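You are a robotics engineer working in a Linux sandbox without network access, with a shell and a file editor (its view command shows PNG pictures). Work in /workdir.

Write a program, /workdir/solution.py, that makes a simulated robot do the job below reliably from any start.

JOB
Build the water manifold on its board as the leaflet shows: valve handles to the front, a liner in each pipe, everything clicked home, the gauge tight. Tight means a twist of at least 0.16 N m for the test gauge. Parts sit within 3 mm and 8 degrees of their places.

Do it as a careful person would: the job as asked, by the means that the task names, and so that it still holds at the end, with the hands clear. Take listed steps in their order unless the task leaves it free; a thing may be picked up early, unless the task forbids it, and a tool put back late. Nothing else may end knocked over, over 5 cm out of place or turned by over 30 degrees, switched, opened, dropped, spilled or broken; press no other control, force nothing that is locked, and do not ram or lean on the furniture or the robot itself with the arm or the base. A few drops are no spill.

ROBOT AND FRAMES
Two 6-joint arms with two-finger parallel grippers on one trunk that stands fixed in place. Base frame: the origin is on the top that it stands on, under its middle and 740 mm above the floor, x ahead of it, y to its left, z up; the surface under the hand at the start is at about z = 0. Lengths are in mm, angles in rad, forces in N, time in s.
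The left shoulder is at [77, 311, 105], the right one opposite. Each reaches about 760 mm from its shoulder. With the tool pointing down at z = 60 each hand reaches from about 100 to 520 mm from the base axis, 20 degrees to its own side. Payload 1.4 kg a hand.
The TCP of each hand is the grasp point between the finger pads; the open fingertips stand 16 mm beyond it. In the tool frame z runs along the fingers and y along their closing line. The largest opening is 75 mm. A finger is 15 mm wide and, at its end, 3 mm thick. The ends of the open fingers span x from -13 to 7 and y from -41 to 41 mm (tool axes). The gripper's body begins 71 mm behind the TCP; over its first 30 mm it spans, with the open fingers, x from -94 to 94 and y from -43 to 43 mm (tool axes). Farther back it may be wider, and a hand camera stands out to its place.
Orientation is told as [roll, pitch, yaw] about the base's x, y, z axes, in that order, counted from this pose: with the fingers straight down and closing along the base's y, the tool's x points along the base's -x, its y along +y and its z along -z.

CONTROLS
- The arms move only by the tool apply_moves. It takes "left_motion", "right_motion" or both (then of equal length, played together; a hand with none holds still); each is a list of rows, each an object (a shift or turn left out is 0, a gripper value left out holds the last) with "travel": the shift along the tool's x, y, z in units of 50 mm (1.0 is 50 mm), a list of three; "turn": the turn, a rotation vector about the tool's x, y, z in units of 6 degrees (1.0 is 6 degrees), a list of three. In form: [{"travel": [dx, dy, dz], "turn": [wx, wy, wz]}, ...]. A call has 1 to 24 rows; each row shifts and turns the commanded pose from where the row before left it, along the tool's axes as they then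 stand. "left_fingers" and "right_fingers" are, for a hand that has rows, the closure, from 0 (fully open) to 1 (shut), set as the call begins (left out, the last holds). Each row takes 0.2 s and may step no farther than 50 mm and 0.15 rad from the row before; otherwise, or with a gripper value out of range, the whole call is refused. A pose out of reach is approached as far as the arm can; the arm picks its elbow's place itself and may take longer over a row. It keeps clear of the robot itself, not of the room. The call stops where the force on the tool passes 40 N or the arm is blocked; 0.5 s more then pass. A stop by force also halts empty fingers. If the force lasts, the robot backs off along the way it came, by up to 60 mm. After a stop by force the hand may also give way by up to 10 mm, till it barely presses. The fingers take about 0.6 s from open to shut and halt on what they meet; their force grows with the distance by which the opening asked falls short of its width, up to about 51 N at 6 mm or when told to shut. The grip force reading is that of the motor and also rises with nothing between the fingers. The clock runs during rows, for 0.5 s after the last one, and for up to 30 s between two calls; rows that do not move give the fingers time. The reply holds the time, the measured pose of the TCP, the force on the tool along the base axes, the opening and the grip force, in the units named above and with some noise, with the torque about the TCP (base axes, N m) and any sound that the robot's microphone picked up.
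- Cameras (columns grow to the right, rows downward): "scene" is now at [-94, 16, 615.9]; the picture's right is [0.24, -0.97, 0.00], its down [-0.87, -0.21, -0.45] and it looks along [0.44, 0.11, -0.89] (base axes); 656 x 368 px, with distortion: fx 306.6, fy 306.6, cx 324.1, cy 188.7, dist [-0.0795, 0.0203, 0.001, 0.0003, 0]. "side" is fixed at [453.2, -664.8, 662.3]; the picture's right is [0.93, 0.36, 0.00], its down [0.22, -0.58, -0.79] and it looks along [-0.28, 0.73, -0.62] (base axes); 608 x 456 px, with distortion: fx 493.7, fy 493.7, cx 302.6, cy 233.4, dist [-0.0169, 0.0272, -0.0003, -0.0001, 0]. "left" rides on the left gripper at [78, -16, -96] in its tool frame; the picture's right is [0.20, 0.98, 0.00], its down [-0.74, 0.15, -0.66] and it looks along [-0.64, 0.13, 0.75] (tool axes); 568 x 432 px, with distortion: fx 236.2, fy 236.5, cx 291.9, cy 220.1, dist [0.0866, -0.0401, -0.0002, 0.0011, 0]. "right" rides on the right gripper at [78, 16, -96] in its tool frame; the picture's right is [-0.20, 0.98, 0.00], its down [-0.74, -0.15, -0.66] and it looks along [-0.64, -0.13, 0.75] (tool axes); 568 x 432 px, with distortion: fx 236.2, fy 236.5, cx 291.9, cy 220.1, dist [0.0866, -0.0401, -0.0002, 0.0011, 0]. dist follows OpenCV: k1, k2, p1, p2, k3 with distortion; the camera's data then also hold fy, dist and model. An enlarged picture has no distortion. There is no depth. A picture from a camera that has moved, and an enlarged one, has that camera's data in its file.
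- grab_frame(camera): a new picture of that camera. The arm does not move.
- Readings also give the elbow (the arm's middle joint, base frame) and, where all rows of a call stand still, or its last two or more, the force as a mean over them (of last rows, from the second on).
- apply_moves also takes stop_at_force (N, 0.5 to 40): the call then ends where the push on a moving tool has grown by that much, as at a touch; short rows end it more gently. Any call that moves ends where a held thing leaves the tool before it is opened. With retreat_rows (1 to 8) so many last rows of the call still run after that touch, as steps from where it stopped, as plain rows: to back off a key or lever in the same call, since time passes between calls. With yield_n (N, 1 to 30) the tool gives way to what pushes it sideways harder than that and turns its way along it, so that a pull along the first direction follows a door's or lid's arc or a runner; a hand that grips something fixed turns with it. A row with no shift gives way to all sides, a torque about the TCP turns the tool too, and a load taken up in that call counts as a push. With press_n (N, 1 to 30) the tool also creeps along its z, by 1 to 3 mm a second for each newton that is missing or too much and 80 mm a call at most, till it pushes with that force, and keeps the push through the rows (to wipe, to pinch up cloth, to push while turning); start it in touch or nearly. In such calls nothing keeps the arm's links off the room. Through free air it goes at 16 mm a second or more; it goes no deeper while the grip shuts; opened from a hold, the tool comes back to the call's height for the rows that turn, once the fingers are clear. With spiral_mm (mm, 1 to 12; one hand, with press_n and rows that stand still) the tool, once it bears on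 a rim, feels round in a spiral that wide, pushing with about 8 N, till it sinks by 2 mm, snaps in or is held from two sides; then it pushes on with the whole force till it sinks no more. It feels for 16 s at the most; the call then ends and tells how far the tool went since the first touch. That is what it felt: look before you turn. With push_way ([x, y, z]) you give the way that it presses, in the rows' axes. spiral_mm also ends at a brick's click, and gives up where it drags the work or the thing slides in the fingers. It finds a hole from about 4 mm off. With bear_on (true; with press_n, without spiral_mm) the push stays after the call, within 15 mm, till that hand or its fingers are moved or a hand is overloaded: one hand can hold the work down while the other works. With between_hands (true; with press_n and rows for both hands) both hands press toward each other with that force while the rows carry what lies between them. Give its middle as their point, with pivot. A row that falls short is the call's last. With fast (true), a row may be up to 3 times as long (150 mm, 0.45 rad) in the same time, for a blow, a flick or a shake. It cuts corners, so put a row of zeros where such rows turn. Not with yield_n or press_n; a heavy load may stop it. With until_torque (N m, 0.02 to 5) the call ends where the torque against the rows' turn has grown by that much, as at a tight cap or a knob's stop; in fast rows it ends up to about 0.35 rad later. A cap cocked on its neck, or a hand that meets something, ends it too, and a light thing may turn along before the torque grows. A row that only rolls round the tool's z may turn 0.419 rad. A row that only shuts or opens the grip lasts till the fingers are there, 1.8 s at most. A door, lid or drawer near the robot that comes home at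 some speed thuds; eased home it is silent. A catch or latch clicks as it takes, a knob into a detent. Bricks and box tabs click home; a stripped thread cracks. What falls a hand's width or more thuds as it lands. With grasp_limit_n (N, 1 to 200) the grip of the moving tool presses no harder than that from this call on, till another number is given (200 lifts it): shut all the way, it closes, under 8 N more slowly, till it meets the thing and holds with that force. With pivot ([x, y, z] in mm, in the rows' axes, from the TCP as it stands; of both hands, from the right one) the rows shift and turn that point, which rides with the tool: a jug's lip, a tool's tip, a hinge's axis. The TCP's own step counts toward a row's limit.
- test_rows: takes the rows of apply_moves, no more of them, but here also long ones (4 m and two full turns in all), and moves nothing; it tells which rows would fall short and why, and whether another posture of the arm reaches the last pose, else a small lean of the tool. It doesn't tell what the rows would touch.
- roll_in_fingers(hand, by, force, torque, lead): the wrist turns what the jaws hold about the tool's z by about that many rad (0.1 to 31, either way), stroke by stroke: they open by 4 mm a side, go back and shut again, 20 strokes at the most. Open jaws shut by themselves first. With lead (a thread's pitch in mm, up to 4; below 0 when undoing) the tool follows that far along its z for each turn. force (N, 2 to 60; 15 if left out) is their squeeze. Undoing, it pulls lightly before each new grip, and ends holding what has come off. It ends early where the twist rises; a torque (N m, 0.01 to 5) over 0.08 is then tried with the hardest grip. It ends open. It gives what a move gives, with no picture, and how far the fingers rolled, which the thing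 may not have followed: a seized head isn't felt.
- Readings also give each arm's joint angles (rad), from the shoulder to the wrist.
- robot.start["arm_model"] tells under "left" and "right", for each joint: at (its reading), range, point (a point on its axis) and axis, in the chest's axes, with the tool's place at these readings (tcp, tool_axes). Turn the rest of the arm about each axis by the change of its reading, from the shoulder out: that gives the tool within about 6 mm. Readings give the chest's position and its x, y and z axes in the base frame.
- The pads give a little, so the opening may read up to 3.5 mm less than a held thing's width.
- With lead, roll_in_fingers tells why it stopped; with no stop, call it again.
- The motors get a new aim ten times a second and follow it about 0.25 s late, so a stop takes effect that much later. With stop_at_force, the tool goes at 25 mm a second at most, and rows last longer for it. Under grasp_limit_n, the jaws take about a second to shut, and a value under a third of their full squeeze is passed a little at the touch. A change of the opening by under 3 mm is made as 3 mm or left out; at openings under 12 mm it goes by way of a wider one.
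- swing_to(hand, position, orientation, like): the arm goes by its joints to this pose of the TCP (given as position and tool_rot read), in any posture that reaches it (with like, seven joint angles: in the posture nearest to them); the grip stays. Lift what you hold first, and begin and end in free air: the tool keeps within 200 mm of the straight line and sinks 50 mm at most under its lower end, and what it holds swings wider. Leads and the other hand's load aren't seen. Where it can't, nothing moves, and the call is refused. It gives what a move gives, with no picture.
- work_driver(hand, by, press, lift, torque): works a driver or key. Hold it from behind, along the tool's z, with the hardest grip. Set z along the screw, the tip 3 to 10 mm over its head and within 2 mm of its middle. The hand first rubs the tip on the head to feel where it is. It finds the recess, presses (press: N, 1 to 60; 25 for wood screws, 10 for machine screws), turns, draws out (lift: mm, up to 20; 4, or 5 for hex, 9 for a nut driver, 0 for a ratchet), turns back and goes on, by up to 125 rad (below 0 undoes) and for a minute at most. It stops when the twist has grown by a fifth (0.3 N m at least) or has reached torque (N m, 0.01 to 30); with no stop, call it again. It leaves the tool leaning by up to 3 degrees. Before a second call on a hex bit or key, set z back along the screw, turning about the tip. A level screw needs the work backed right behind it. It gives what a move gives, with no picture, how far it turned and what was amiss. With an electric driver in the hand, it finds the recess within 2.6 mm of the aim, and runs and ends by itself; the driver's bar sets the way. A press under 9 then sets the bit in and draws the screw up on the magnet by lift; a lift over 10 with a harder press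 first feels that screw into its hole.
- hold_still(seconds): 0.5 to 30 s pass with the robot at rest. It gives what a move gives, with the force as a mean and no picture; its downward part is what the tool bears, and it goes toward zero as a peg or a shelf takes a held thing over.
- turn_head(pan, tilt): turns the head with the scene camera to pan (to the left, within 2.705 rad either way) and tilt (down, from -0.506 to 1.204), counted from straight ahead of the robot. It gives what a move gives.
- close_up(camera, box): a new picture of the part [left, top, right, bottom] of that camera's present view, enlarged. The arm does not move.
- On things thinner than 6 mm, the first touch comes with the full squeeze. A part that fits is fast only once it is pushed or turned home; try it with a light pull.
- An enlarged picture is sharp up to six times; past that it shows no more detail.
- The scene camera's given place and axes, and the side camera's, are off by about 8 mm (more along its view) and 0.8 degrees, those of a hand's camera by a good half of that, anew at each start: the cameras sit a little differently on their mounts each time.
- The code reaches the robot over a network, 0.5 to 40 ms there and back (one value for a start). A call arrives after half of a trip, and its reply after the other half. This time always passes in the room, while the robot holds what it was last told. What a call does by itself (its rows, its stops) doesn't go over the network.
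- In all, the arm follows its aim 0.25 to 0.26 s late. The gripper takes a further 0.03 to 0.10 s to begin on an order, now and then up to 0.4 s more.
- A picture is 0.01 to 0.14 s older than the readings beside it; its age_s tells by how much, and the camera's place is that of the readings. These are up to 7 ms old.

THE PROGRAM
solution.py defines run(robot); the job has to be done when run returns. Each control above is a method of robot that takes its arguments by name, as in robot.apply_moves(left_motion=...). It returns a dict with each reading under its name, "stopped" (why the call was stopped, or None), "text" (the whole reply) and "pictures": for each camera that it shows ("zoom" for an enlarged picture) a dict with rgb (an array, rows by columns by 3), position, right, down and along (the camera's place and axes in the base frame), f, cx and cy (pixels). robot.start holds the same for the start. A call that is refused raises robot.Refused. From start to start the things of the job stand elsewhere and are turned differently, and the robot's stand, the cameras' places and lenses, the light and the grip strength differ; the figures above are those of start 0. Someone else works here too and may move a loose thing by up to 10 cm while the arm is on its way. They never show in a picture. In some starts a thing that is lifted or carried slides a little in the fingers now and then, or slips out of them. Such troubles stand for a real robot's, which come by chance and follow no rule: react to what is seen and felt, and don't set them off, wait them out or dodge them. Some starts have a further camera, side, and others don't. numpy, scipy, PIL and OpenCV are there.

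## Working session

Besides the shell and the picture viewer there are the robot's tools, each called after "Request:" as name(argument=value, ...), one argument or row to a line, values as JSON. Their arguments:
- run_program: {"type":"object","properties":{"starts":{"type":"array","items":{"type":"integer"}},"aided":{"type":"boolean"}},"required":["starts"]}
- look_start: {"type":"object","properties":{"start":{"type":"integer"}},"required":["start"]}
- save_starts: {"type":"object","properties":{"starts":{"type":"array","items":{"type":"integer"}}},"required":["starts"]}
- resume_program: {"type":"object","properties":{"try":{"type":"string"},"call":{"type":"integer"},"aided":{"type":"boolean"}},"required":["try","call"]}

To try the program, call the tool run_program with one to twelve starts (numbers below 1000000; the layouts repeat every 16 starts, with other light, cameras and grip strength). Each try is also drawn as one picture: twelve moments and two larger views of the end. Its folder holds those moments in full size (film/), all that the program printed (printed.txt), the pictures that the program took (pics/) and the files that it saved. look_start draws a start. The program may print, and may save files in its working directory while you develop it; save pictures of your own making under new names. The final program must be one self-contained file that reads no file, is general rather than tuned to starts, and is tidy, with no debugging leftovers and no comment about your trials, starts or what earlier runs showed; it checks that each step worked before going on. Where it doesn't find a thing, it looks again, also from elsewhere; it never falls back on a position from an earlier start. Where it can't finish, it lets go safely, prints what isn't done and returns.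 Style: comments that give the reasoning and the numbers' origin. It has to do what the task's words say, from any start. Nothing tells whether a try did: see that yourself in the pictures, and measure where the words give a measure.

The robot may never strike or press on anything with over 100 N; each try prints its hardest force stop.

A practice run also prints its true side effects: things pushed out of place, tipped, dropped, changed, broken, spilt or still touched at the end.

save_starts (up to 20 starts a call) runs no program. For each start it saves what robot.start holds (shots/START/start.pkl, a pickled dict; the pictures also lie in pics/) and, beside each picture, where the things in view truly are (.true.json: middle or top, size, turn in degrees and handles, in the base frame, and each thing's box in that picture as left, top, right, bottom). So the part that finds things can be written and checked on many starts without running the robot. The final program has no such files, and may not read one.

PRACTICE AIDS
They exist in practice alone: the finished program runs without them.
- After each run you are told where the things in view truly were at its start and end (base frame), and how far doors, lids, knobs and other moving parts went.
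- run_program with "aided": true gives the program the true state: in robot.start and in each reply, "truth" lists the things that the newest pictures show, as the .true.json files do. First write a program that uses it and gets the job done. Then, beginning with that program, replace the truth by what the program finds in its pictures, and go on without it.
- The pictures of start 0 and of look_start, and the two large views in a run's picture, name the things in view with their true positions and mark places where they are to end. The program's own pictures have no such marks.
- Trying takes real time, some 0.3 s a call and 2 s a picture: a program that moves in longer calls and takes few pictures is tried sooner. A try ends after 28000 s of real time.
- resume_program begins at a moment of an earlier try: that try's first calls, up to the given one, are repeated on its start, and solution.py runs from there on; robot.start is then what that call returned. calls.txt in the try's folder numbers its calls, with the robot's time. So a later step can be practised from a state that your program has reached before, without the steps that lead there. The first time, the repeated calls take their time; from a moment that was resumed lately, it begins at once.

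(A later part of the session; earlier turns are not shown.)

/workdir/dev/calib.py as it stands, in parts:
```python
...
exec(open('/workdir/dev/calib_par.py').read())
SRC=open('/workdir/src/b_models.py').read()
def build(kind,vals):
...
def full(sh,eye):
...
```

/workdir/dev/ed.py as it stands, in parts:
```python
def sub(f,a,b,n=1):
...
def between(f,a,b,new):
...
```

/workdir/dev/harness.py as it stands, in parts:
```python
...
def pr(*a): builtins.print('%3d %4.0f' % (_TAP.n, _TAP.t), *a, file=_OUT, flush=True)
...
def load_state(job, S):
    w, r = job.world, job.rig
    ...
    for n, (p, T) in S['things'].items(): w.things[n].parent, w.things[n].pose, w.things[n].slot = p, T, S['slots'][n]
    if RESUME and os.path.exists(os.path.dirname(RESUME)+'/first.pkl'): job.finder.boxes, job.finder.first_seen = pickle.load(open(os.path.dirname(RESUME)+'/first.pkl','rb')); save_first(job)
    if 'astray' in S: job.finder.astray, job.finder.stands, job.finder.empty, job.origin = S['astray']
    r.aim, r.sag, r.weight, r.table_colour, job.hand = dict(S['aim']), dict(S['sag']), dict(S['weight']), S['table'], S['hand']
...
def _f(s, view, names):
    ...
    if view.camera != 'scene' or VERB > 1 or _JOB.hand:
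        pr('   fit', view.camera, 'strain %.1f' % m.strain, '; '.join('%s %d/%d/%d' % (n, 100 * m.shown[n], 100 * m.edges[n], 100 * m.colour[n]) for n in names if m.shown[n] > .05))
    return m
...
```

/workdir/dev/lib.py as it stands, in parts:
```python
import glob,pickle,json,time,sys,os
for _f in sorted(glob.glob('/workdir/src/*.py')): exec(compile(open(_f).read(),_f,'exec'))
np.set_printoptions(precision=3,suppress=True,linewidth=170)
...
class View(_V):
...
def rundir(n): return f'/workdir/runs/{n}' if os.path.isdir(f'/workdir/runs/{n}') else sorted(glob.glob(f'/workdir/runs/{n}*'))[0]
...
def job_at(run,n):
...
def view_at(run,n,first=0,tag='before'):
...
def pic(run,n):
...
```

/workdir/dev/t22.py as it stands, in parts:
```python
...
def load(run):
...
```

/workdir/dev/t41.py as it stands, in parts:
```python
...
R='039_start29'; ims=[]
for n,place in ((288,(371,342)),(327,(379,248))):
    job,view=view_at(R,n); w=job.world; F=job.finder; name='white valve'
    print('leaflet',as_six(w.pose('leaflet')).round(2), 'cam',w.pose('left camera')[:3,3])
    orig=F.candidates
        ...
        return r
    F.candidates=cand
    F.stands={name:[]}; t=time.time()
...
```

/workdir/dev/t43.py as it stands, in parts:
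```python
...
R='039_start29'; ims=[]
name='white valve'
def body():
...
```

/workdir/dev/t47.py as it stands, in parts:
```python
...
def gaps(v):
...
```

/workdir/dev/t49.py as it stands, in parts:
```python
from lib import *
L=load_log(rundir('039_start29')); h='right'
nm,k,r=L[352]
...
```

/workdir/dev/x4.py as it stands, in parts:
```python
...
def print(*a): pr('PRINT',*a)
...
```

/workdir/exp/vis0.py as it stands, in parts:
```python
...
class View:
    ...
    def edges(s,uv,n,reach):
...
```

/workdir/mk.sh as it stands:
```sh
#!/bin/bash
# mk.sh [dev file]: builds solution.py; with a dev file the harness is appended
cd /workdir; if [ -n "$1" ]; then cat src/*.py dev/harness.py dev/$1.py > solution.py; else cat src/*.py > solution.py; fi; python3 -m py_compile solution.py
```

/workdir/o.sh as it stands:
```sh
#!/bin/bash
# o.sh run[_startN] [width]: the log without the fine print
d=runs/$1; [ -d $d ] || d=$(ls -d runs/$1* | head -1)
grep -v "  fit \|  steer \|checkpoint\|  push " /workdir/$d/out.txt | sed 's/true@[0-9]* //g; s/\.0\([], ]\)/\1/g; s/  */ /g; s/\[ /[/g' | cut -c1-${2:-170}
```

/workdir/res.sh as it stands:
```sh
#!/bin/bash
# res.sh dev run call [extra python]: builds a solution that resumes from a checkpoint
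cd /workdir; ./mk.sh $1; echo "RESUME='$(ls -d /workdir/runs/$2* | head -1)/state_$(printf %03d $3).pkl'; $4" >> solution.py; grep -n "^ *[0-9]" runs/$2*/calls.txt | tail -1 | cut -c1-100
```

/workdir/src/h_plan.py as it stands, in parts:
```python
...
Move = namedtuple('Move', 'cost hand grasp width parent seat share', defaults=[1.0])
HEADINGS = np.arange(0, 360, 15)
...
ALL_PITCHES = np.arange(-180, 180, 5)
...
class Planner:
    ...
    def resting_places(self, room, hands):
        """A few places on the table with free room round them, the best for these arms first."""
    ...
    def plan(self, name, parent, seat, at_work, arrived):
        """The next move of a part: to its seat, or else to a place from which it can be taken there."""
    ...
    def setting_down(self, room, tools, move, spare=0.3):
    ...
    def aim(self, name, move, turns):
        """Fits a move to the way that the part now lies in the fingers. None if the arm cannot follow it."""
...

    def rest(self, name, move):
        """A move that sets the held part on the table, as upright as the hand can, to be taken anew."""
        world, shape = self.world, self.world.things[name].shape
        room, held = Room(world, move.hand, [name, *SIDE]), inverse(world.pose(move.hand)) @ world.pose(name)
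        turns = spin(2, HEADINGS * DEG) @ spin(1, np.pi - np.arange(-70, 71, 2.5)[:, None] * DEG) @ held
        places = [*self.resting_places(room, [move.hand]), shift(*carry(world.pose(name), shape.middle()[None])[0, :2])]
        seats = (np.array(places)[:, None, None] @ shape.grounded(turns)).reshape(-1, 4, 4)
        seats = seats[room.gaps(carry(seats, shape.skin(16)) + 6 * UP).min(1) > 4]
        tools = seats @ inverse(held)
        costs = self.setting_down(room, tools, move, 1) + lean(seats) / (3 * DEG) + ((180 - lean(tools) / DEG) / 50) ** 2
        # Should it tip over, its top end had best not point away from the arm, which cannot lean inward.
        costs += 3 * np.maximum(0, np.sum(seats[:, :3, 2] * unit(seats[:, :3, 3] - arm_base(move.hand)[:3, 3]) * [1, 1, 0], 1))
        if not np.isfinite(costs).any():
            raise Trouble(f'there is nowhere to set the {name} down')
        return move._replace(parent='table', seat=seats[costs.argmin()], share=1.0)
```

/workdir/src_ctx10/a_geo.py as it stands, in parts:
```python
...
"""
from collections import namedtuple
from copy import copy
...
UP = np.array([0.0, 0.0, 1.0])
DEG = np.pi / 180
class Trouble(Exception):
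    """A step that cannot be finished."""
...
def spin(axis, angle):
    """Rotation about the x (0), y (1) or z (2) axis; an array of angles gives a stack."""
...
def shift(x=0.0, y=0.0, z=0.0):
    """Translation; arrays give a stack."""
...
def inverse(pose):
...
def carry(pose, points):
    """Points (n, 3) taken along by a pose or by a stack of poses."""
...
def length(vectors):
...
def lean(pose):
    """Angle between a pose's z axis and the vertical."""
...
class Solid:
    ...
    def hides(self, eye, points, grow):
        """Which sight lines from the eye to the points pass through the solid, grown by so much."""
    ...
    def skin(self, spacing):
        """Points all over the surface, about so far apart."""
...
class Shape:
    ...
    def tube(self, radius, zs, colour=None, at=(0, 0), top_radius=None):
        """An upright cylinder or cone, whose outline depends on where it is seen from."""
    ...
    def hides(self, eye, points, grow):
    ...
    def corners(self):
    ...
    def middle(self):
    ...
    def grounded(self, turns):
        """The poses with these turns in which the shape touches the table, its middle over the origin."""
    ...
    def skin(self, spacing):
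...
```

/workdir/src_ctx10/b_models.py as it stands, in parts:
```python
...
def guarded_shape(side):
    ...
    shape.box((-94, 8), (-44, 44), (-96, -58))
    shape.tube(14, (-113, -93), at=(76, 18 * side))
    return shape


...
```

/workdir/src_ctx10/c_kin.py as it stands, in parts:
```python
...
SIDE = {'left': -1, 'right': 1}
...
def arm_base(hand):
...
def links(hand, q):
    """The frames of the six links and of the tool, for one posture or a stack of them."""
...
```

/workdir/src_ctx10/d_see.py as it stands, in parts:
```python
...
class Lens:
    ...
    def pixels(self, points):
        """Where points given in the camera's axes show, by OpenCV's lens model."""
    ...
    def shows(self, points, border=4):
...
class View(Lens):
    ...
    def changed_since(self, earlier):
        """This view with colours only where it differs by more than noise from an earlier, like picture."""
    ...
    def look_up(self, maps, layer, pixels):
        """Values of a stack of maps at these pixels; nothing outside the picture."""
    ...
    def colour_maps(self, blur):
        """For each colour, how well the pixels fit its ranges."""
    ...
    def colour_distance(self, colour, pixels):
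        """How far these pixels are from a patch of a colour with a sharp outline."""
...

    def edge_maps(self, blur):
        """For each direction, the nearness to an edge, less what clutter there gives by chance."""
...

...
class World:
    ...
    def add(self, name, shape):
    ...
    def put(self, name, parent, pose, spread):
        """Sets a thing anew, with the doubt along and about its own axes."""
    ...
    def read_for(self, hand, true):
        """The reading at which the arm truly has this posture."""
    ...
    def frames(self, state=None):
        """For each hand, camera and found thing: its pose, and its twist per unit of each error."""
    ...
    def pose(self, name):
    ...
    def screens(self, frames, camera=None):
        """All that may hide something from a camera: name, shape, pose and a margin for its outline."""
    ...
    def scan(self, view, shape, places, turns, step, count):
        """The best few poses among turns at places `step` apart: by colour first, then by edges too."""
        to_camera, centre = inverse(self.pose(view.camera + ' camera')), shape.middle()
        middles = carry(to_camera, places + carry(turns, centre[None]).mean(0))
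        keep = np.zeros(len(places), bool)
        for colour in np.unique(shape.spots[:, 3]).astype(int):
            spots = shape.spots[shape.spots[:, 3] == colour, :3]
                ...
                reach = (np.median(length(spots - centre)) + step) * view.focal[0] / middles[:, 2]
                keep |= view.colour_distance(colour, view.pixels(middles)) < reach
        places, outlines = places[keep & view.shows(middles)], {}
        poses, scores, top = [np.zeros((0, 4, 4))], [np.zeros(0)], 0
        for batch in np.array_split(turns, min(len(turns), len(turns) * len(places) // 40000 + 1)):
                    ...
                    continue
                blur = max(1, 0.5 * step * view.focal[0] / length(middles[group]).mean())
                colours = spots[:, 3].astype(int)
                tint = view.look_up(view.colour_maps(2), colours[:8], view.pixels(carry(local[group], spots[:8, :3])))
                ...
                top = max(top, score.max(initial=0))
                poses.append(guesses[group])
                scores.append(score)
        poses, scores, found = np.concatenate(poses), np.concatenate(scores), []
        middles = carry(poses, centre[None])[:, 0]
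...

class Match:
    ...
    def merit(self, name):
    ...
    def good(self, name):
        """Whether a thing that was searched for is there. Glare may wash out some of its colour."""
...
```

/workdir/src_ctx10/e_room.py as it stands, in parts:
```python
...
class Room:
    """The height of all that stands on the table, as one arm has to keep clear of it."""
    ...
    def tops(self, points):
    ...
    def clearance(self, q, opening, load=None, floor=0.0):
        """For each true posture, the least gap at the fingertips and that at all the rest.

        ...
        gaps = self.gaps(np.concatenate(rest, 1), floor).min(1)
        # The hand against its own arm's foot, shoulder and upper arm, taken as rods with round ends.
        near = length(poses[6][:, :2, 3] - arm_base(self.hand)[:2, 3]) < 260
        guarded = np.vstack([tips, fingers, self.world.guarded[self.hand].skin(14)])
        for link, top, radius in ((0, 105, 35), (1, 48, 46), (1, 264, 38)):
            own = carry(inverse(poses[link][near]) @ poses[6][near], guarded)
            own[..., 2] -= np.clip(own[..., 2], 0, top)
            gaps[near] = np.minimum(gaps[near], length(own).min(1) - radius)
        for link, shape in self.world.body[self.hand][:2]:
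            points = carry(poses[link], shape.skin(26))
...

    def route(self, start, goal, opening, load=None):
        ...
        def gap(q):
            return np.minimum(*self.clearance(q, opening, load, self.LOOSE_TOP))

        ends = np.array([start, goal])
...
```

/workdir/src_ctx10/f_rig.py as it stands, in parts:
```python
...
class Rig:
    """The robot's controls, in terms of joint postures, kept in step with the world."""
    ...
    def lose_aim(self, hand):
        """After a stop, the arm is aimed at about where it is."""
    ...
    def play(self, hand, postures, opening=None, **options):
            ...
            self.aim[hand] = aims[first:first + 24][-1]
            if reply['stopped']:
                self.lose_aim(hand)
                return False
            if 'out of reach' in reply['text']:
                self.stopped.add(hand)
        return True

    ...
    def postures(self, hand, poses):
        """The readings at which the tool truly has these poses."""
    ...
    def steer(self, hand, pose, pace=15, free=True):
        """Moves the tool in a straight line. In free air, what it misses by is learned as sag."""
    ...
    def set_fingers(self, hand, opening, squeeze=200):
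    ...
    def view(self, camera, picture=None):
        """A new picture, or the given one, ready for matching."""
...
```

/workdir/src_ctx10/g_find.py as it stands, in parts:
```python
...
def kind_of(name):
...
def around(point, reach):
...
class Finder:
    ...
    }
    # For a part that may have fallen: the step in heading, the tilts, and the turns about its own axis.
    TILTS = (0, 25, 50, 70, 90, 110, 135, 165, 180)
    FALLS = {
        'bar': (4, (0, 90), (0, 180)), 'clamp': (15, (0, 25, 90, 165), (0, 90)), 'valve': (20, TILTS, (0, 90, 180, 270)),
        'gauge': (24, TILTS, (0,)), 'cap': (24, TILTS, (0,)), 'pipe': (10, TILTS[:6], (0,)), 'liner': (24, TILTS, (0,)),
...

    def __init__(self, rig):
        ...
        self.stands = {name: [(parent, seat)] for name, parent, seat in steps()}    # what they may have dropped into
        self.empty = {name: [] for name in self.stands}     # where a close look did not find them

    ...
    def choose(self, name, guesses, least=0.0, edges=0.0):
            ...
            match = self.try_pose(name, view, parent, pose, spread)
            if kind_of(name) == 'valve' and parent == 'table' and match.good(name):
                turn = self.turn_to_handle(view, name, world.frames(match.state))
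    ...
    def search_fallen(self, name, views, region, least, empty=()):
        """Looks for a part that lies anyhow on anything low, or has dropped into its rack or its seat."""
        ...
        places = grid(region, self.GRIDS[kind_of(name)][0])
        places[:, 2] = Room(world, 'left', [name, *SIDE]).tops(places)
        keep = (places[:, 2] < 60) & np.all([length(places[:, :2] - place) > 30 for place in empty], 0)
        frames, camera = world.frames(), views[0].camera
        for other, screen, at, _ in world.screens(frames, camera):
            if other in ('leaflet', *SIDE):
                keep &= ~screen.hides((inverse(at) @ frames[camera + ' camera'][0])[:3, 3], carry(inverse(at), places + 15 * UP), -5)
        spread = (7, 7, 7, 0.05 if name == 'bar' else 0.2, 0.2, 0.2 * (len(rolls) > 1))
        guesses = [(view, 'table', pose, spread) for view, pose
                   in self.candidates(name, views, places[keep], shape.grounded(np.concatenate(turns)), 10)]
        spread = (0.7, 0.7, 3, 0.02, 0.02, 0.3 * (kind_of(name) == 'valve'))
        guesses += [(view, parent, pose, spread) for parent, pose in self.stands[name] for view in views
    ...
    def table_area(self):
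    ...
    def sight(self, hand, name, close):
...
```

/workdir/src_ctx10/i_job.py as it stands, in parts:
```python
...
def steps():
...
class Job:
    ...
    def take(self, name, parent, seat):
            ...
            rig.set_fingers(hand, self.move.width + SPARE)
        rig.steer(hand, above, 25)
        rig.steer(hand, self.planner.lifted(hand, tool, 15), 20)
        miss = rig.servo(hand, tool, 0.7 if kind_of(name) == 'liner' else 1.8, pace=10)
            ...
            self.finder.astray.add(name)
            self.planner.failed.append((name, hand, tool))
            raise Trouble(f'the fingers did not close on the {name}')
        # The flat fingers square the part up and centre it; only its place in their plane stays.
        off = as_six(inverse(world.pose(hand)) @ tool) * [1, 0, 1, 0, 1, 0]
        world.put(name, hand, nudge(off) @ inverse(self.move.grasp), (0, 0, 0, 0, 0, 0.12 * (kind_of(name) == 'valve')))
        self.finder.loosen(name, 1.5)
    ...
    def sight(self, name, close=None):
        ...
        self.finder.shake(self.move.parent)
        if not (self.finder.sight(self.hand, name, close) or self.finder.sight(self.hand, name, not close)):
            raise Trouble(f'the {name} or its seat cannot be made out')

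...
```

```bash
cd /workdir && cat dev/ed.py && cat > dev/e1.py <<'E'
exec(open('/workdir/dev/ed.py').read())
sub('f_rig',"""            if reply['stopped']:
                self.lose_aim(hand)
                return False
            if 'out of reach' in reply['text']:
                self.stopped.add(hand)
""","""            if reply['stopped'] or 'out of reach' in reply['text']:
                self.lose_aim(hand)
                return False
""")
sub('b_models',"shape.tube(14, (-113, -93), at=(76, 18 * side))","shape.tube(17, (-125, -100), at=(84, 18 * side))")
sub('e_room',"""        # The hand against its own arm's foot, shoulder and upper arm, taken as rods with round ends.
        near = length(poses[6][:, :2, 3] - arm_base(self.hand)[:2, 3]) < 260
        guarded = np.vstack([tips, fingers, self.world.guarded[self.hand].skin(14)])
        for link, top, radius in ((0, 105, 35), (1, 48, 46), (1, 264, 38)):
            own = carry(inverse(poses[link][near]) @ poses[6][near], guarded)
""","""        # The hand against its own arm's foot, shoulder and upper arm, taken as rods with round ends.
        # The robot checks this itself, by its readings.
        near = length(poses[6][:, :2, 3] - arm_base(self.hand)[:2, 3]) < 280
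        read = links(self.hand, self.world.read_for(self.hand, q[near]))
        guarded = np.vstack([tips, fingers, self.world.guarded[self.hand].skin(14)])
        for link, top, radius in ((0, 105, 35), (1, 48, 46), (1, 264, 38)):
            own = carry(inverse(read[link]) @ read[6], guarded)
""")
sub('e_room',"""            return np.minimum(*self.clearance(q, opening, load, self.LOOSE_TOP))
""","""            # Rows are poses of the tool, which leave the shoulder's turn open with the wrist right over it.
            turret, *_, flange, _ = links(self.hand, q)
            return np.min([*self.clearance(q, opening, load, self.LOOSE_TOP), (inverse(turret) @ flange)[:, 0, 3] - 70], 0)
""")
sub('d_see','''    def edge_maps(self, blur):''','''    def colour_share(self, colours, pixels, size):
        """How much of these colours there is in squares of about this size round the pixels."""
        size = 2 ** round(np.log2(size))
        if ('share', size) not in self.maps:
            self.maps['share', size] = np.array([cv2.blur(m, (size, size)) for m in self.colour_maps(2)])
        return self.look_up(self.maps['share', size], colours, pixels[:, None]).mean(-1)

    def edge_maps(self, blur):''')
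sub('d_see',"""                blur = max(1, 0.5 * step * view.focal[0] / length(middles[group]).mean())
""","""                scale = view.focal[0] / length(middles[group]).mean()
                blur = max(1, 0.5 * step * scale)
""")
sub('d_see',"""                poses.append(guesses[group])
                scores.append(score)
""","""                # A colour that goes on all round the thing, as white does on a lit table, speaks for nothing.
                share = view.colour_share(colours, view.pixels(middles[group]), 2.5 * size * scale)
                poses.append(guesses[group])
                scores.append(score - 0.6 * np.maximum(0, share - 0.25))
""")
sub('d_see',"""        to_camera, centre = inverse(self.pose(view.camera + ' camera')), shape.middle()
""","""        to_camera = inverse(self.pose(view.camera + ' camera'))
        centre, size = shape.middle(), np.ptp(shape.corners(), axis=0).max()
""")
sub('g_find',"""    # For a part that may have fallen: the step in heading, the tilts, and the turns about its own axis.
""","""    # For a part that may have fallen: the step in heading, the tilts, and the turns about its own axis.
    # A valve on its side rolls till its handle touches the table, 13 degrees past the level.
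""")
sub('g_find',"'valve': (20, TILTS, (0, 90, 180, 270))","'valve': (20, TILTS, (0, 103, 180, 257))")
sub('g_find',"if kind_of(name) == 'valve' and parent == 'table' and match.good(name):","if kind_of(name) == 'valve' and parent == 'table' and lean(pose) < 0.6 and match.good(name):")
sub('g_find',"""        for other, screen, at, _ in world.screens(frames, camera):
            if other in ('leaflet', *SIDE):
                keep &= ~screen.hides((inverse(at) @ frames[camera + ' camera'][0])[:3, 3], carry(inverse(at), places + 15 * UP), -5)
""","""        for other, screen, at, _ in world.screens(frames, camera):
            eye, points = (inverse(at) @ frames[camera + ' camera'][0])[:3, 3], carry(inverse(at), places + 15 * UP)
            if other in SIDE:
                keep &= ~screen.hides(eye, points, -5)
            elif other == 'leaflet':    # its pictures pass for parts, so the places before it are left out too
                keep &= ~screen.hides(eye, 3 * points - 2 * eye, 2)
""")
sub('g_find',"self.empty = {name: [] for name in self.stands}     # where a close look did not find them",
 "self.empty = {name: deque(maxlen=2) for name in self.stands}    # where the last close looks did not find them")
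sub('a_geo',"from collections import namedtuple","from collections import deque, namedtuple")
sub('i_job',"""        rig.steer(hand, above, 25)
""","""        self.planner.failed.append((name, hand, tool))      # unless the fingers close on it
        rig.steer(hand, above, 25)
""")
sub('i_job',"""            self.planner.failed.append((name, hand, tool))
            raise Trouble(f'the fingers did not close on the {name}')
""","""            raise Trouble(f'the fingers did not close on the {name}')
        self.planner.failed.pop()
        self.finder.empty[name].clear()
""")
sub('i_job',"""        if not (self.finder.sight(self.hand, name, close) or self.finder.sight(self.hand, name, not close)):
""","""        seen = self.finder.sight(self.hand, name, close) or self.finder.sight(self.hand, name, not close)
        if not seen and self.move.parent != 'table':
""")
between('h_plan',"    def rest(self, name, move):",None,'''    def rest(self, name, move):
        """A move that sets the held part on the table to be taken anew: upright, or else on its side."""
        world, shape = self.world, self.world.things[name].shape
        rooms = {hand: Room(world, hand, [name, *SIDE]) for hand in SIDE}
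        room, held = rooms[move.hand], inverse(world.pose(move.hand)) @ world.pose(name)
        turns = spin(2, HEADINGS * DEG) @ spin(1, np.pi - np.arange(-70, 71, 2.5)[:, None] * DEG) @ held
        places = [*self.resting_places(room, [move.hand]), shift(*carry(world.pose(name), shape.middle()[None])[0, :2])]
        seats = (np.array(places)[:, None, None] @ shape.grounded(turns)).reshape(-1, 4, 4)
        seats = seats[room.gaps(carry(seats, shape.skin(16)) + 6 * UP).min(1) > 4]
        tools, tilts = seats @ inverse(held), lean(seats)
        costs = self.setting_down(room, tools, move, 1) + ((180 - lean(tools) / DEG) / 50) ** 2
        # It rights itself while its middle is well over its foot.
        foot = shape.corners()[shape.corners()[:, 2] < 2]
        stands = tilts < 0.6 * np.arctan2(np.ptp(foot[:, :2], axis=0).min() / 2, shape.middle()[2])
        costs += np.where(stands, tilts, 30 * DEG + abs(tilts - np.pi / 2)) / (3 * DEG)
        # On its side, it has to leave a hand room to come from nearer its top end, 40 degrees off its axis.
        flat = np.flatnonzero(~stands & (costs < costs[~stands].min(initial=np.inf) + 5))
        swivels = inverse(held) @ shift(z=8) @ spin(1, ALL_PITCHES * DEG) @ shift(z=-8)
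        swivels = swivels[abs(lean(swivels) - 140 * DEG) < 2.6 * DEG]
        onward = np.full(len(seats), 10.0)
        for hand in SIDE:
            rated = self.setting_down(rooms[hand], seats[flat, None] @ swivels, move, 1.5)
            onward[flat] = np.minimum(onward[flat], rated.min(1, initial=np.inf))
        costs += onward * ~stands
        if not np.isfinite(costs).any():
            raise Trouble(f'there is nowhere to set the {name} down')
        return move._replace(parent='table', seat=seats[costs.argmin()], share=1.0)
''')
E
python3 dev/e1.py; tail -30 src/h_plan.py | head -5; head -22 src/a_geo.py
```

```text
def sub(f,a,b,n=1):
    f='/workdir/'+f; s=open(f).read(); assert s.count(a)>=1,(f,a); open(f,'w').write(s.replace(a,b) if n==0 else s.replace(a,b,n))
def between(f,a,b,new):
    f='/workdir/'+f; s=open(f).read(); i=s.index(a); j=s.index(b,i) if b else len(s); open(f,'w').write(s[:i]+new+s[j:])
        world, grip = self.world, GRIPS[kind_of(name)]
        room, tool = Room(world, move.hand, [name, *SIDE]), world.pose(move.hand)
        held = inverse(tool) @ world.pose(name)
        tilt, shares = tilt_in_fingers(held, move.grasp), np.linspace(1, 0, 5)
        seats = move.seat @ spin(2, np.array(turns) * DEG)
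"""Builds the water manifold of the leaflet with two soft arms.

The arms' readings are off by more than the parts' fits allow, so every move that matters is
aimed by sight. One Kalman filter holds the poses of all things together with the errors of the
arms and of the camera mounts; each picture refines it by matching the edges of simple models.
Lengths are in mm, angles in rad, forces in N.
"""
from collections import namedtuple
from copy import copy

import cv2
import numpy as np
from scipy.sparse.csgraph import dijkstra
from scipy.spatial import ConvexHull

UP = np.array([0.0, 0.0, 1.0])
DEG = np.pi / 180


class Trouble(Exception):
    """A step that cannot be finished."""
Traceback (most recent call last):
  File "/workdir/dev/e1.py", line 2, in <module>
    sub('f_rig',"""            if reply['stopped']:
    ~~~^^^^^^^^^^^^^^^^^^^^^^^^^^^^^^^^^^^^^^^^^^^^
  File "<string>", line 2, in sub
FileNotFoundError: [Errno 2] No such file or directory: '/workdir/f_rig'
```

```bash
cd /workdir && cat > dev/ed.py <<'E'
def _p(f): return '/workdir/'+f if '.' in f else '/workdir/src/'+f+'.py'
def sub(f,a,b,n=1):
    f=_p(f); s=open(f).read(); assert s.count(a)>=1,(f,a); open(f,'w').write(s.replace(a,b) if n==0 else s.replace(a,b,n))
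def between(f,a,b,new):
    f=_p(f); s=open(f).read(); i=s.index(a); j=s.index(b,i) if b else len(s); open(f,'w').write(s[:i]+new+s[j:])
E
python3 dev/e1.py
sed -i "s/^    if 'astray' in S: job.finder.astray, job.finder.stands, job.finder.empty, job.origin = S\['astray'\]/&; job.finder.empty={k:deque(v,2) for k,v in job.finder.empty.items()}/" dev/harness.py
cat > dev/t50.py <<'E'
from lib import *
R='039_start29'; name='white valve'
def rep(job,ok,t,tag):
    w=job.world
    if not ok: print(tag,'NONE %.0fs'%(time.time()-t)); return
    T=w.pose(name); m=last['m']; print(tag,carry(T,w.things[name].shape.middle()[None])[0].round(),'tilt %.0f roll %.0f'%(lean(T)/DEG,np.arcsin(T[2,0])/DEG),'%d/%d/%d'%(100*m.shown[name],100*m.edges[name],100*m.colour[name]),'%.2f %.0fs'%(m.merit(name),time.time()-t),flush=True)
last={}; acc=World.accept
def a(s,m): acc(s,m); last['m']=m
World.accept=a
for n,place,r in ((288,(371,342),130),(289,(382,249),24),(301,(377,246),130),(302,(377,246),24),(327,(379,248),130),(342,(384,220),130),(343,(384,220),24),(349,(384,220),130),(388,(358,201),130),(409,(394,218),130)):
    job,view=view_at(R,n); F=job.finder; F.stands={name:[]}; t=time.time()
    rep(job,F.search_fallen(name,[view],around(place,r),1.2),t,n)
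boxes,first=pickle.load(open(rundir(R)+'/first.pkl','rb'))
for n in (298,339,360,427):
    job,_=view_at(R,n); F=job.finder; F.stands={name:[]}; t=time.time()
    tiles=[View('scene',pic(R,i),job.rig.table_colour['scene']).changed_since(e) for i,e in zip(range(n-5,n+1),first)]
    rep(job,F.search_fallen(name,tiles,F.table_area(),1.2),t,n)
E
cd dev; OMP_NUM_THREADS=1 timeout 550 python3 t50.py
```

```text
288 NONE 8s
289 [383. 248.  11.] tilt 90 roll 0 95/75/67 1.63 2s
301 [382. 246.  11.] tilt 90 roll -20 100/81/76 1.74 7s
302 [373. 250.  10.] tilt 89 roll 87 100/85/88 1.86 2s
327 [386. 219.   8.] tilt 91 roll 9 97/79/63 1.67 6s
342 [388. 217.   8.] tilt 90 roll 10 98/79/59 1.65 5s
343 [385. 221.  13.] tilt 91 roll 13 98/86/78 1.83 2s
349 [375. 229.  17.] tilt 92 roll 87 100/84/56 1.72 5s
388 [384. 218.   8.] tilt 91 roll 13 98/79/84 1.78 8s
409 [381. 219.   8.] tilt 89 roll 86 100/83/81 1.80 7s
298 [380. 249.  21.] tilt 102 roll -11 93/62/72 1.49 22s
339 [389. 222.   3.] tilt 91 roll 13 97/83/81 1.79 22s
360 [392. 224.   1.] tilt 96 roll 12 93/81/68 1.68 21s
427 [395. 225.  -1.] tilt 97 roll 12 93/80/82 1.73 23s
```

```bash
cd /workdir && cat > dev/e1.py <<'E'
exec(open('/workdir/dev/ed.py').read())
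sub('g_find',"(0, 103, 180, 257)","(0, 103, 257)")
sub('g_find',"0.2, 0.2 * (len(rolls) > 1))","0.2, {'valve': 0.07, 'clamp': 0.2, 'bar': 0.2}.get(kind_of(name), 0))")
E
python3 dev/e1.py; cd dev; sed -i 's/for n,place in ((288,(371,342)),(327,(379,248)))/for n,place in ((288,(371,342)),(301,(377,246)))/; s/^ims+=.*//' t41.py; cat >> t41.py <<'E'
E
sed -i 's/    F.candidates=cand/    F.candidates=cand; ft=w.fit\n    def f(v,nn): m=ft(v,nn); print("  %d\/%d\/%d"%(100*m.shown[name],100*m.edges[name],100*m.colour[name]),end=""); return m\n    w.fit=f/' t41.py; OMP_NUM_THREADS=1 python3 t41.py
```

```text
leaflet [464.81 119.56   0.01  -0.     0.     0.05] cam [294.994 309.193 189.919]
0 [385. 248.  12.] 90 [159.  89.]
1 [472. 392.  19.] 90 [297. 233.]
2 [445. 380.  29.] 70 [298. 220.]
3 [472. 386.  29.] 110 [292. 238.]
4 [466. 383.  35.] 50 [291. 239.]
5 [469. 395.  29.] 110 [301. 239.]
6 [478. 374.  29.] 110 [279. 239.]
7 [478. 398.  29.] 110 [300. 245.]
8 [313. 410.  12.] 90 [422.  91.]
9 [436. 350.  30.] 50 [272. 206.]
  96/85/77  100/30/81  57/22/78  100/32/81  100/25/74  84/24/81  90/15/71  86/25/82  64/36/71  87/22/77True 7.346660614013672
[379.977 251.045  10.146]
leaflet [464.24 118.11   0.01  -0.     0.     0.05] cam [299.421 252.025 197.177]
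0 [382. 242.  12.] 90 [285. 148.]
1 [397. 263.  37.] 135 [313. 179.]
2 [421. 287.  19.] 90 [338. 190.]
3 [412. 260.  29.] 110 [309. 189.]
4 [364. 251.  35.] 165 [296. 136.]
5 [331. 200.  29.] 70 [211.  82.]
6 [436. 152.  35.] 25 [189. 220.]
7 [379. 251.  12.] 90 [296. 144.]
8 [439. 239.  19.] 90 [286. 208.]
9 [445. 143.  35.] 25 [183. 228.]
  95/66/77  86/30/68  91/37/73  81/31/85  82/42/66  98/17/60  65/55/78  58/36/85  100/79/82  74/41/50  57/51/82  60/48/80True 6.06623101234436
[375.874 252.005   8.457]
```

```bash
cd /workdir && cat > dev/t51.py <<'E'
from lib import *
R='039_start29'; name='white valve'
cases=[(288,(371,342),(381,250)),(301,(377,246),(381,250)),(304,(377,246),(381,250)),(327,(379,248),(385,220)),(349,(384,220),(385,220)),(388,(358,201),(385,220)),(409,(394,218),(385,220))]
if len(sys.argv)>1: exec(sys.argv[1])
t=time.time()
for n,place,true in cases:
    job,view=view_at(R,n); w=job.world; F=job.finder; F.stands={name:[]}; o=[]
    sc=w.scan
    def scan(*a):
        r=sc(*a); good=[length(carry(p,w.things[name].shape.middle()[None])[0,:2]-true)<9 and abs(lean(p)-np.pi/2)<.1 for s,p in r]
        o.append('%s %.2f|%.2f'%(good.index(True) if any(good) else '-',max([s for (s,p),g in zip(r,good) if g]+[0]),max([s for (s,p),g in zip(r,good) if not g]+[0]))); return []
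    w.scan=scan
    for seed in range(3): F.search_fallen(name,[view],around(place,130),1.2)
    print(n,o,flush=True)
print(time.time()-t)
E
cd dev; export OMP_NUM_THREADS=1; python3 t51.py > /tmp/a & python3 t51.py "Finder.FALLS['valve']=(12,)+Finder.FALLS['valve'][1:]" > /tmp/b; wait; cat /tmp/a /tmp/b
```

```text
288 ['0 0.62|0.60', '3 0.60|0.64', '7 0.57|0.66']
301 ['0 0.66|0.63', '0 0.70|0.65', '0 0.64|0.61']
304 ['2 0.61|0.69', '0 0.66|0.65', '0 0.67|0.66']
327 ['0 0.69|0.65', '0 0.71|0.66', '0 0.68|0.62']
349 ['- 0.00|0.61', '- 0.00|0.61', '- 0.00|0.60']
388 ['0 0.66|0.65', '1 0.65|0.66', '0 0.65|0.62']
409 ['1 0.56|0.59', '4 0.55|0.59', '0 0.62|0.57']
98.17041563987732
288 ['0 0.66|0.66', '2 0.61|0.65', '- 0.00|0.69']
301 ['0 0.73|0.63', '0 0.71|0.63', '0 0.73|0.63']
304 ['0 0.72|0.64', '0 0.67|0.64', '0 0.78|0.66']
327 ['0 0.66|0.64', '0 0.69|0.62', '1 0.68|0.71']
349 ['- 0.00|0.61', '- 0.00|0.59', '- 0.00|0.62']
388 ['0 0.77|0.61', '0 0.80|0.65', '0 0.74|0.65']
409 ['0 0.66|0.63', '0 0.63|0.60', '0 0.67|0.60']
154.62115669250488
```

```bash
cd /workdir && cat > dev/e1.py <<'E'
exec(open('/workdir/dev/ed.py').read())
sub('d_see',"""        keep = np.zeros(len(places), bool)
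""","""        near = []   # for each of its main colours, the places where that shows
""")
sub('d_see',"""                keep |= view.colour_distance(colour, view.pixels(middles)) < reach
        places, outlines = places[keep & view.shows(middles)], {}
""","""                near.append(view.colour_distance(colour, view.pixels(middles)) < reach)
        keep = np.any(near, 0) & view.shows(middles)
        places, lacking, outlines = places[keep], ~np.all(near, 0)[keep], {}
""")
sub('d_see',"scores.append(score - 0.6 * np.maximum(0, share - 0.25))","scores.append(score - 0.6 * np.maximum(0, share - 0.25) - 0.2 * lacking[group // len(batch)])")
sub('g_find',"'valve': (20, TILTS","'valve': (15, TILTS")
E
python3 dev/e1.py; cd dev; sed -i 's/(349,(384,220),(385,220))/(349,(384,220),(377,227))/' t51.py; export OMP_NUM_THREADS=1; python3 t51.py > /tmp/a & python3 t50.py > /tmp/b; wait; cat /tmp/a /tmp/b
```

```text
288 ['0 0.76|0.58', '0 0.78|0.58', '0 0.70|0.56']
301 ['0 0.69|0.61', '0 0.73|0.60', '0 0.71|0.60']
304 ['0 0.75|0.68', '0 0.80|0.64', '0 0.72|0.68']
327 ['0 0.69|0.60', '0 0.68|0.61', '1 0.66|0.66']
349 ['- 0.00|0.61', '- 0.00|0.57', '- 0.00|0.59']
388 ['0 0.85|0.71', '0 0.81|0.71', '0 0.82|0.65']
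409 ['0 0.79|0.59', '0 0.75|0.57', '0 0.73|0.58']
138.87263250350952
288 [381. 249.  10.] tilt 90 roll 12 97/89/79 1.86 8s
289 [381. 250.  12.] tilt 90 roll 13 97/85/56 1.71 1s
301 [380. 247.  10.] tilt 88 roll 12 100/77/61 1.67 8s
302 [377. 246.  15.] tilt 89 roll 13 100/84/63 1.75 2s
327 [383. 219.   7.] tilt 92 roll 10 97/77/63 1.66 6s
342 [384. 218.   8.] tilt 90 roll 11 98/79/60 1.67 5s
343 [385. 221.  12.] tilt 91 roll 13 98/85/78 1.83 2s
349 [479. 339.  73.] tilt 30 roll -28 82/48/70 1.28 6s
388 [386. 218.   8.] tilt 91 roll 12 98/79/84 1.80 8s
409 [386. 220.  13.] tilt 91 roll 11 98/80/62 1.70 7s
298 [382. 249.   8.] tilt 89 roll 11 88/84/61 1.66 26s
339 [389. 222.   2.] tilt 91 roll 13 97/84/81 1.80 26s
360 [391. 222.   3.] tilt 91 roll 13 97/81/58 1.67 24s
427 [393. 223.   2.] tilt 91 roll 13 97/84/81 1.80 28s
```

```bash
cd /workdir && cat > dev/e1.py <<'E'
exec(open('/workdir/dev/ed.py').read())
sub('g_find',"places[:, 2] = Room(world, 'left', [name, *SIDE]).tops(places)","places[:, 2] = Room(world, 'left', [name, 'leaflet', *SIDE]).tops(places)")
E
python3 dev/e1.py; cd dev; sed -i 's/for n,place in ((288,(371,342)),(301,(377,246)))/for n,place in ((349,(384,220)),)/' t41.py; sed -i "s/w.pose('left camera')/w.pose(view.camera+' camera')/g" t41.py; sed -i 's/^mont(ims,2.*/ims.append(bgr(pic(R,350))); mont(ims,2,"\/workdir\/tmp_a.png",640)/' t41.py; OMP_NUM_THREADS=1 python3 t41.py
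```

```text
leaflet [466.36 116.2    0.01  -0.     0.     0.05] cam [384.749  80.546 101.219]
0 [374. 270.  33.] 180 [314. 125.]
1 [365. 261.  32.] 135 [327. 119.]
2 [392. 282.  23.] 110 [292. 116.]
3 [374. 279.  33.] 180 [313. 129.]
4 [389. 255.  12.] 90 [296.  85.]
5 [377. 255.  32.] 135 [311. 115.]
6 [386. 264.  12.] 90 [300.  92.]
7 [386. 222.  23.] 110 [300.  74.]
8 [386. 240.  23.] 110 [300.  90.]
9 [401. 222.  30.] 50 [273.  87.]
  100/31/42  100/31/62  96/28/33  100/33/42  100/87/40  95/27/8  100/88/41  100/52/38  100/26/51  96/51/54True 4.369481801986694
[387.1   259.069  12.393]
```

View /workdir/tmp_a.png

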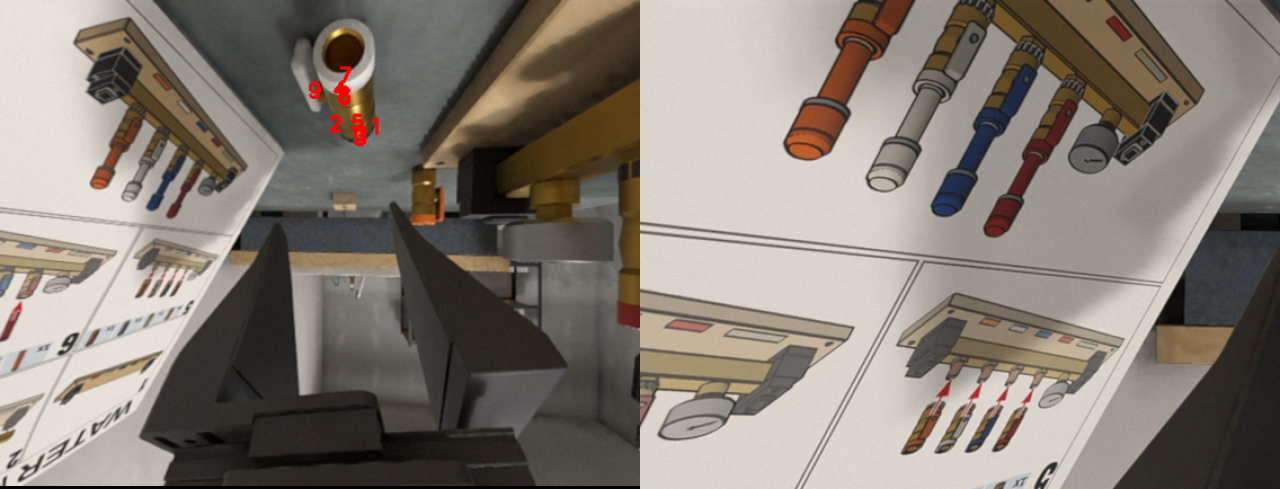

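```bash
cd /workdir && cat > dev/t52.py <<'E'
from lib import *
R='039_start29'; name='white valve'
for n in (312,503):
    job,S,L=job_at(R,n); w=job.world; move=Move(*S['move']); t=time.time()
    m=job.planner.rest(name,move); T=m.seat; mid=carry(T,w.things[name].shape.middle()[None])[0]
    print(n,m.hand,mid.round(),'tilt %.0f'%(lean(T)/DEG),'axis',T[:3,2].round(2),'%.1fs'%(time.time()-t))
    w.put(name,'table',T,np.zeros(6)); t=time.time()
    p=job.planner.plan(name,'bar',[s for s in steps() if s[0]==name][0][2],m.hand,True)
    print('  next',p.hand,'%.1f'%p.cost,'pitch %.0f'%(180-lean(p.grasp)/DEG),p.parent,p.width,'%.1fs'%(time.time()-t))
E
cd dev; OMP_NUM_THREADS=1 python3 t52.py
```

```text
312 left [300. 480.  14.] tilt 87 axis [-0.97 -0.25  0.06] 1.4s
  next left 8.7 pitch 40 table 38 0.5s
503 right [ 300. -400.   33.] tilt 1 axis [ 0.   -0.02  1.  ] 1.4s
  next right 5.9 pitch 25 table 26 0.9s
```

```bash
cd /workdir && ./res.sh x4 039_start29 285 "LAST=7; VERB=0"; head -3 runs/039_start29/calls.txt; sed -n '284,287p' runs/039_start29/calls.txt
```

```text
547:547 1314.9 s apply_moves
1 5.7 s apply_moves
2 8.6 s apply_moves
3 14.1 s apply_moves
284 432.4 s apply_moves
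285 433.1 s apply_moves
286 434.0 s swing_to
287 435.4 s apply_moves
```

Request:
resume_program(
  try="039_start29",
  call=285,
  aided=true,
)

```text
start 29: the program ran to its end; ended at 579 s after 87 calls; force stops 0; side effects: none; picture: runs/041_start29/film.png
truly, at the start (base frame, mm): brass manifold bar middle [398.0, 96.0, 26.0], turned -94.0 degrees; pipe liner middle [285.0, -127.0, 18.0], turned -90.0 degrees; pipe liner middle [285.0, -169.0, 18.0], turned -90.0 degrees; pipe liner middle [285.0, -211.0, 18.0], turned -90.0 degrees; pipe liner middle [285.0, -253.0, 18.0], turned -90.0 degrees; saddle clamp middle [242.0, 529.0, 9.0], turned -79.0 degrees; saddle clamp middle [365.0, 454.0, 9.0], turned -69.0 degrees; test gauge middle [390.0, 565.0, 31.0], turned -90.0 degrees; red ball valve middle [310.0, 529.0, 33.0], turned -78.0 degrees; blue ball valve middle [195.0, 419.0, 33.0], turned -122.0 degrees; white ball valve middle [371.0, 347.0, 33.0], turned -77.0 degrees; orange ball valve middle [289.0, 401.0, 33.0], turned -117.0 degrees; red pipe length middle [360.0, -169.0, 48.0], turned -90.0 degrees; blue pipe length middle [360.0, -253.0, 48.0], turned -90.0 degrees; white pipe length middle [360.0, -127.0, 48.0], turned -90.0 degrees; orange pipe length middle [360.0, -211.0, 48.0], turned -90.0 degrees
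truly, at the end (base frame, mm): brass manifold bar middle [255.0, 145.0, 56.0], turned -90.0 degrees; pipe liner middle [285.0, -127.0, 18.0], turned -90.0 degrees; pipe liner middle [285.0, -169.0, 18.0], turned -90.0 degrees; pipe liner middle [285.0, -211.0, 18.0], turned -90.0 degrees; pipe liner middle [285.0, -253.0, 18.0], turned -90.0 degrees; saddle clamp middle [255.0, 308.0, 65.0], turned -90.0 degrees; saddle clamp middle [255.0, -18.0, 65.0], turned -90.0 degrees; test gauge middle [255.0, 257.0, 81.0], turned 179.0 degrees; red ball valve middle [249.0, 197.0, 94.0], turned -90.0 degrees; blue ball valve middle [249.0, 141.0, 94.0], turned -90.0 degrees; white ball valve middle [249.0, 85.0, 94.0], turned -89.0 degrees; orange ball valve middle [289.0, 401.0, 33.0], turned -117.0 degrees; red pipe length middle [360.0, -169.0, 48.0], turned -90.0 degrees; blue pipe length middle [360.0, -253.0, 48.0], turned -90.0 degrees; white pipe length middle [360.0, -127.0, 48.0], turned -90.0 degrees; orange pipe length middle [360.0, -211.0, 48.0], turned -90.0 degrees
```

```bash
cd /workdir && ./o.sh 041 150
```

```text
285 433 plan white valve left 0.44 pitch 5 bar [381, 255, 12] yaw -53 tilt 90 z [-5, 29] est [370.9 342. 33. ]
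289 436 plan white valve left 14.98 pitch 80 table [381, 255, 12] yaw -53 tilt 90 z [-5, 29] est [381.2 250.7 11.9]
292 444 plan white valve left 15.51 pitch 85 table [381, 255, 12] yaw -53 tilt 90 z [-5, 29] est [380.3 249.8 13.5]
299 460 picked white valve width 38 hold [0. 1.9 -0.2 0.9 0.4 -1.2]
301 465 sight off [2.1 -3.7 47.1 -7.5 -2.9 7.1] hold [0.1 1.8 -0.4 0.5 0.3 -0.7] [302, 480, 59] yaw -62 tilt 88 z [42, 77] est [302.1 476.2 61.2]
309 474 lowered off [0.8 0.9 0.3 -6.7 0. -2.5]
313 478 plan white valve left 0.05 pitch 87 table [302, 483, 12] yaw -76 tilt 90 z [-5, 29] est [300. 480. 14.3]
316 480 plan white valve left 9.85 pitch 40 table [302, 483, 12] yaw -76 tilt 90 z [-5, 29] est [301.2 479.1 12.6]
319 492 plan white valve left 9.17 pitch 45 table [302, 483, 12] yaw -76 tilt 90 z [-5, 29] est [301. 478.7 15. ]
326 509 picked white valve width 38 hold [0.5 0.7 -1.4 0.6 -0.2 4.8]
328 515 sight off [6. -4.3 42.7 -30.5 -39.5 -19.5] hold [0.6 1. -1.4 0.9 -0.2 2.8] [364, 303, 75] yaw -98 tilt 2 z [41, 109] est [364.6 296.7 75.6]
335 524 lowered off [5.1 -1.8 0.1 -4.3 -21.3 -5.2]
339 528 plan white valve left 0.45 pitch 0 bar [365, 304, 33] yaw -98 tilt 0 z [0, 66] est [360. 300. 33.1]
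342 532 plan white valve left 0.56 pitch 0 bar [365, 304, 33] yaw -98 tilt 0 z [0, 66] est [364.3 300.1 33.3]
349 548 picked white valve width 25.4 hold [1.3 -0.1 0.7 -0.1 -0.3 -0.5]
351 552 sight off [8.6 -2.4 49.3 -63. -75.7 5.4] hold [1.3 -0. 0.5 -0. -0.2 -0.3] [254, 84, 144] yaw -89 tilt 5 z [109, 179] est [254.3 80.9 143.3]
353 553 sight off [-0.7 0.1 25.6 2.8 -2.8 5.5] hold [1.3 0. 0.6 -0. -0.2 -0.2] [247, 85, 120] yaw -89 tilt 0 z [87, 154] est [247.4 81.2 120.2]
358 558 sight off [0.8 -0.1 13.8 0.3 -3.7 -5. ] hold [1.2 -0.1 0.7 -0.1 -0.3 -0.3] [249, 85, 109] yaw -90 tilt 0 z [75, 142] est [248.8 81.2 108.4]
359 559 lowered off [0.7 -0.4 12.2 -9.2 -7.8 1.4]
364 564 >> apply_moves heard: snap
365 565 pressed 1
370 569 HOME white valve off [0.2 0.3 -0.4 4.9 5.9 10.3] [249, 85, 94] yaw -89 tilt 0 z [61, 127] est [248.6 81.3 94.2]
372 579 PRINT The manifold is built.
372 579 END cpu 50
```

```bash
cd /workdir && cp dev/x4.py dev/x5.py && cat >> dev/x5.py <<'E'

# practice only: open the fingers once under way, to exercise the recovery
CHANCE=dict(bar=.5,clamp=.5,gauge=.5,valve=.5,pipe=.75,liner=.75,cap=.75); _RND=None; _DUE={}; _PHASE=[0]; SEED=0
def _phase(cls,m,v):
    f=getattr(cls,m)
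    def g(s,*a,**k):
        was=_PHASE[0]; _PHASE[0]=v
        try: return f(s,*a,**k)
        finally: _PHASE[0]=was
    setattr(cls,m,g)
_phase(Job,'take',1); _phase(Job,'bring',2)
_play2=Rig.play
def _pl2(s,hand,postures,opening=None,**k):
    global _RND
    if _RND is None: _RND=np.random.default_rng(int(abs(_TAP.r.start['right_position'][0]*10+_TAP.r.start['left_position'][1]*1000))+SEED)
    held=[n for n,t in s.world.things.items() if t.slot and t.parent==hand]
    if held and _PHASE[0] and len(postures)>=3:
        n=held[0]
        if n not in _DUE: _DUE[n]=(_RND.random()<CHANCE[kind_of(n)])*_RND.choice([1,2])
        if _DUE[n]==_PHASE[0] and (_PHASE[0]==2 or s.world.pose(n)[2,3]>18+22*(kind_of(n)=='pipe')-12*(kind_of(n) in('bar','clamp','valve','cap'))):
            _DUE[n]=0; i=_RND.integers(1,len(postures)-1); _play2(s,hand,postures[:i]); pr('DROP',n,'from',s.world.pose(n)[:3,3].round())
            _play2(s,hand,postures[i:i+2],s.world.opening[hand]+12); _play2(s,hand,[s.aim[hand]]*3); s.set_fingers(hand,0); return True
    return _play2(s,hand,postures,opening,**k)
Rig.play=_pl2
_fit0=Job.fit; _BAD=set()
def _ft(s,name,parent,seat):
    if parent in _BAD or (kind_of(name)=='cap' and name.replace('cap','liner') in _BAD and 0): return _BAD.add(name)
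    t=time.process_time(); n=_TAP.n
    try: _fit0(s,name,parent,seat)
    except s.troubles as e:
        pr('FAILED',name,e); _BAD.add(name); s.calmly(s.give_up)
    pr('TOOK',name,'calls',_TAP.n-n,'cpu %.0f'%(time.process_time()-t))
Job.fit=_ft
E
./mk.sh x5
```

```text
(no output)
```

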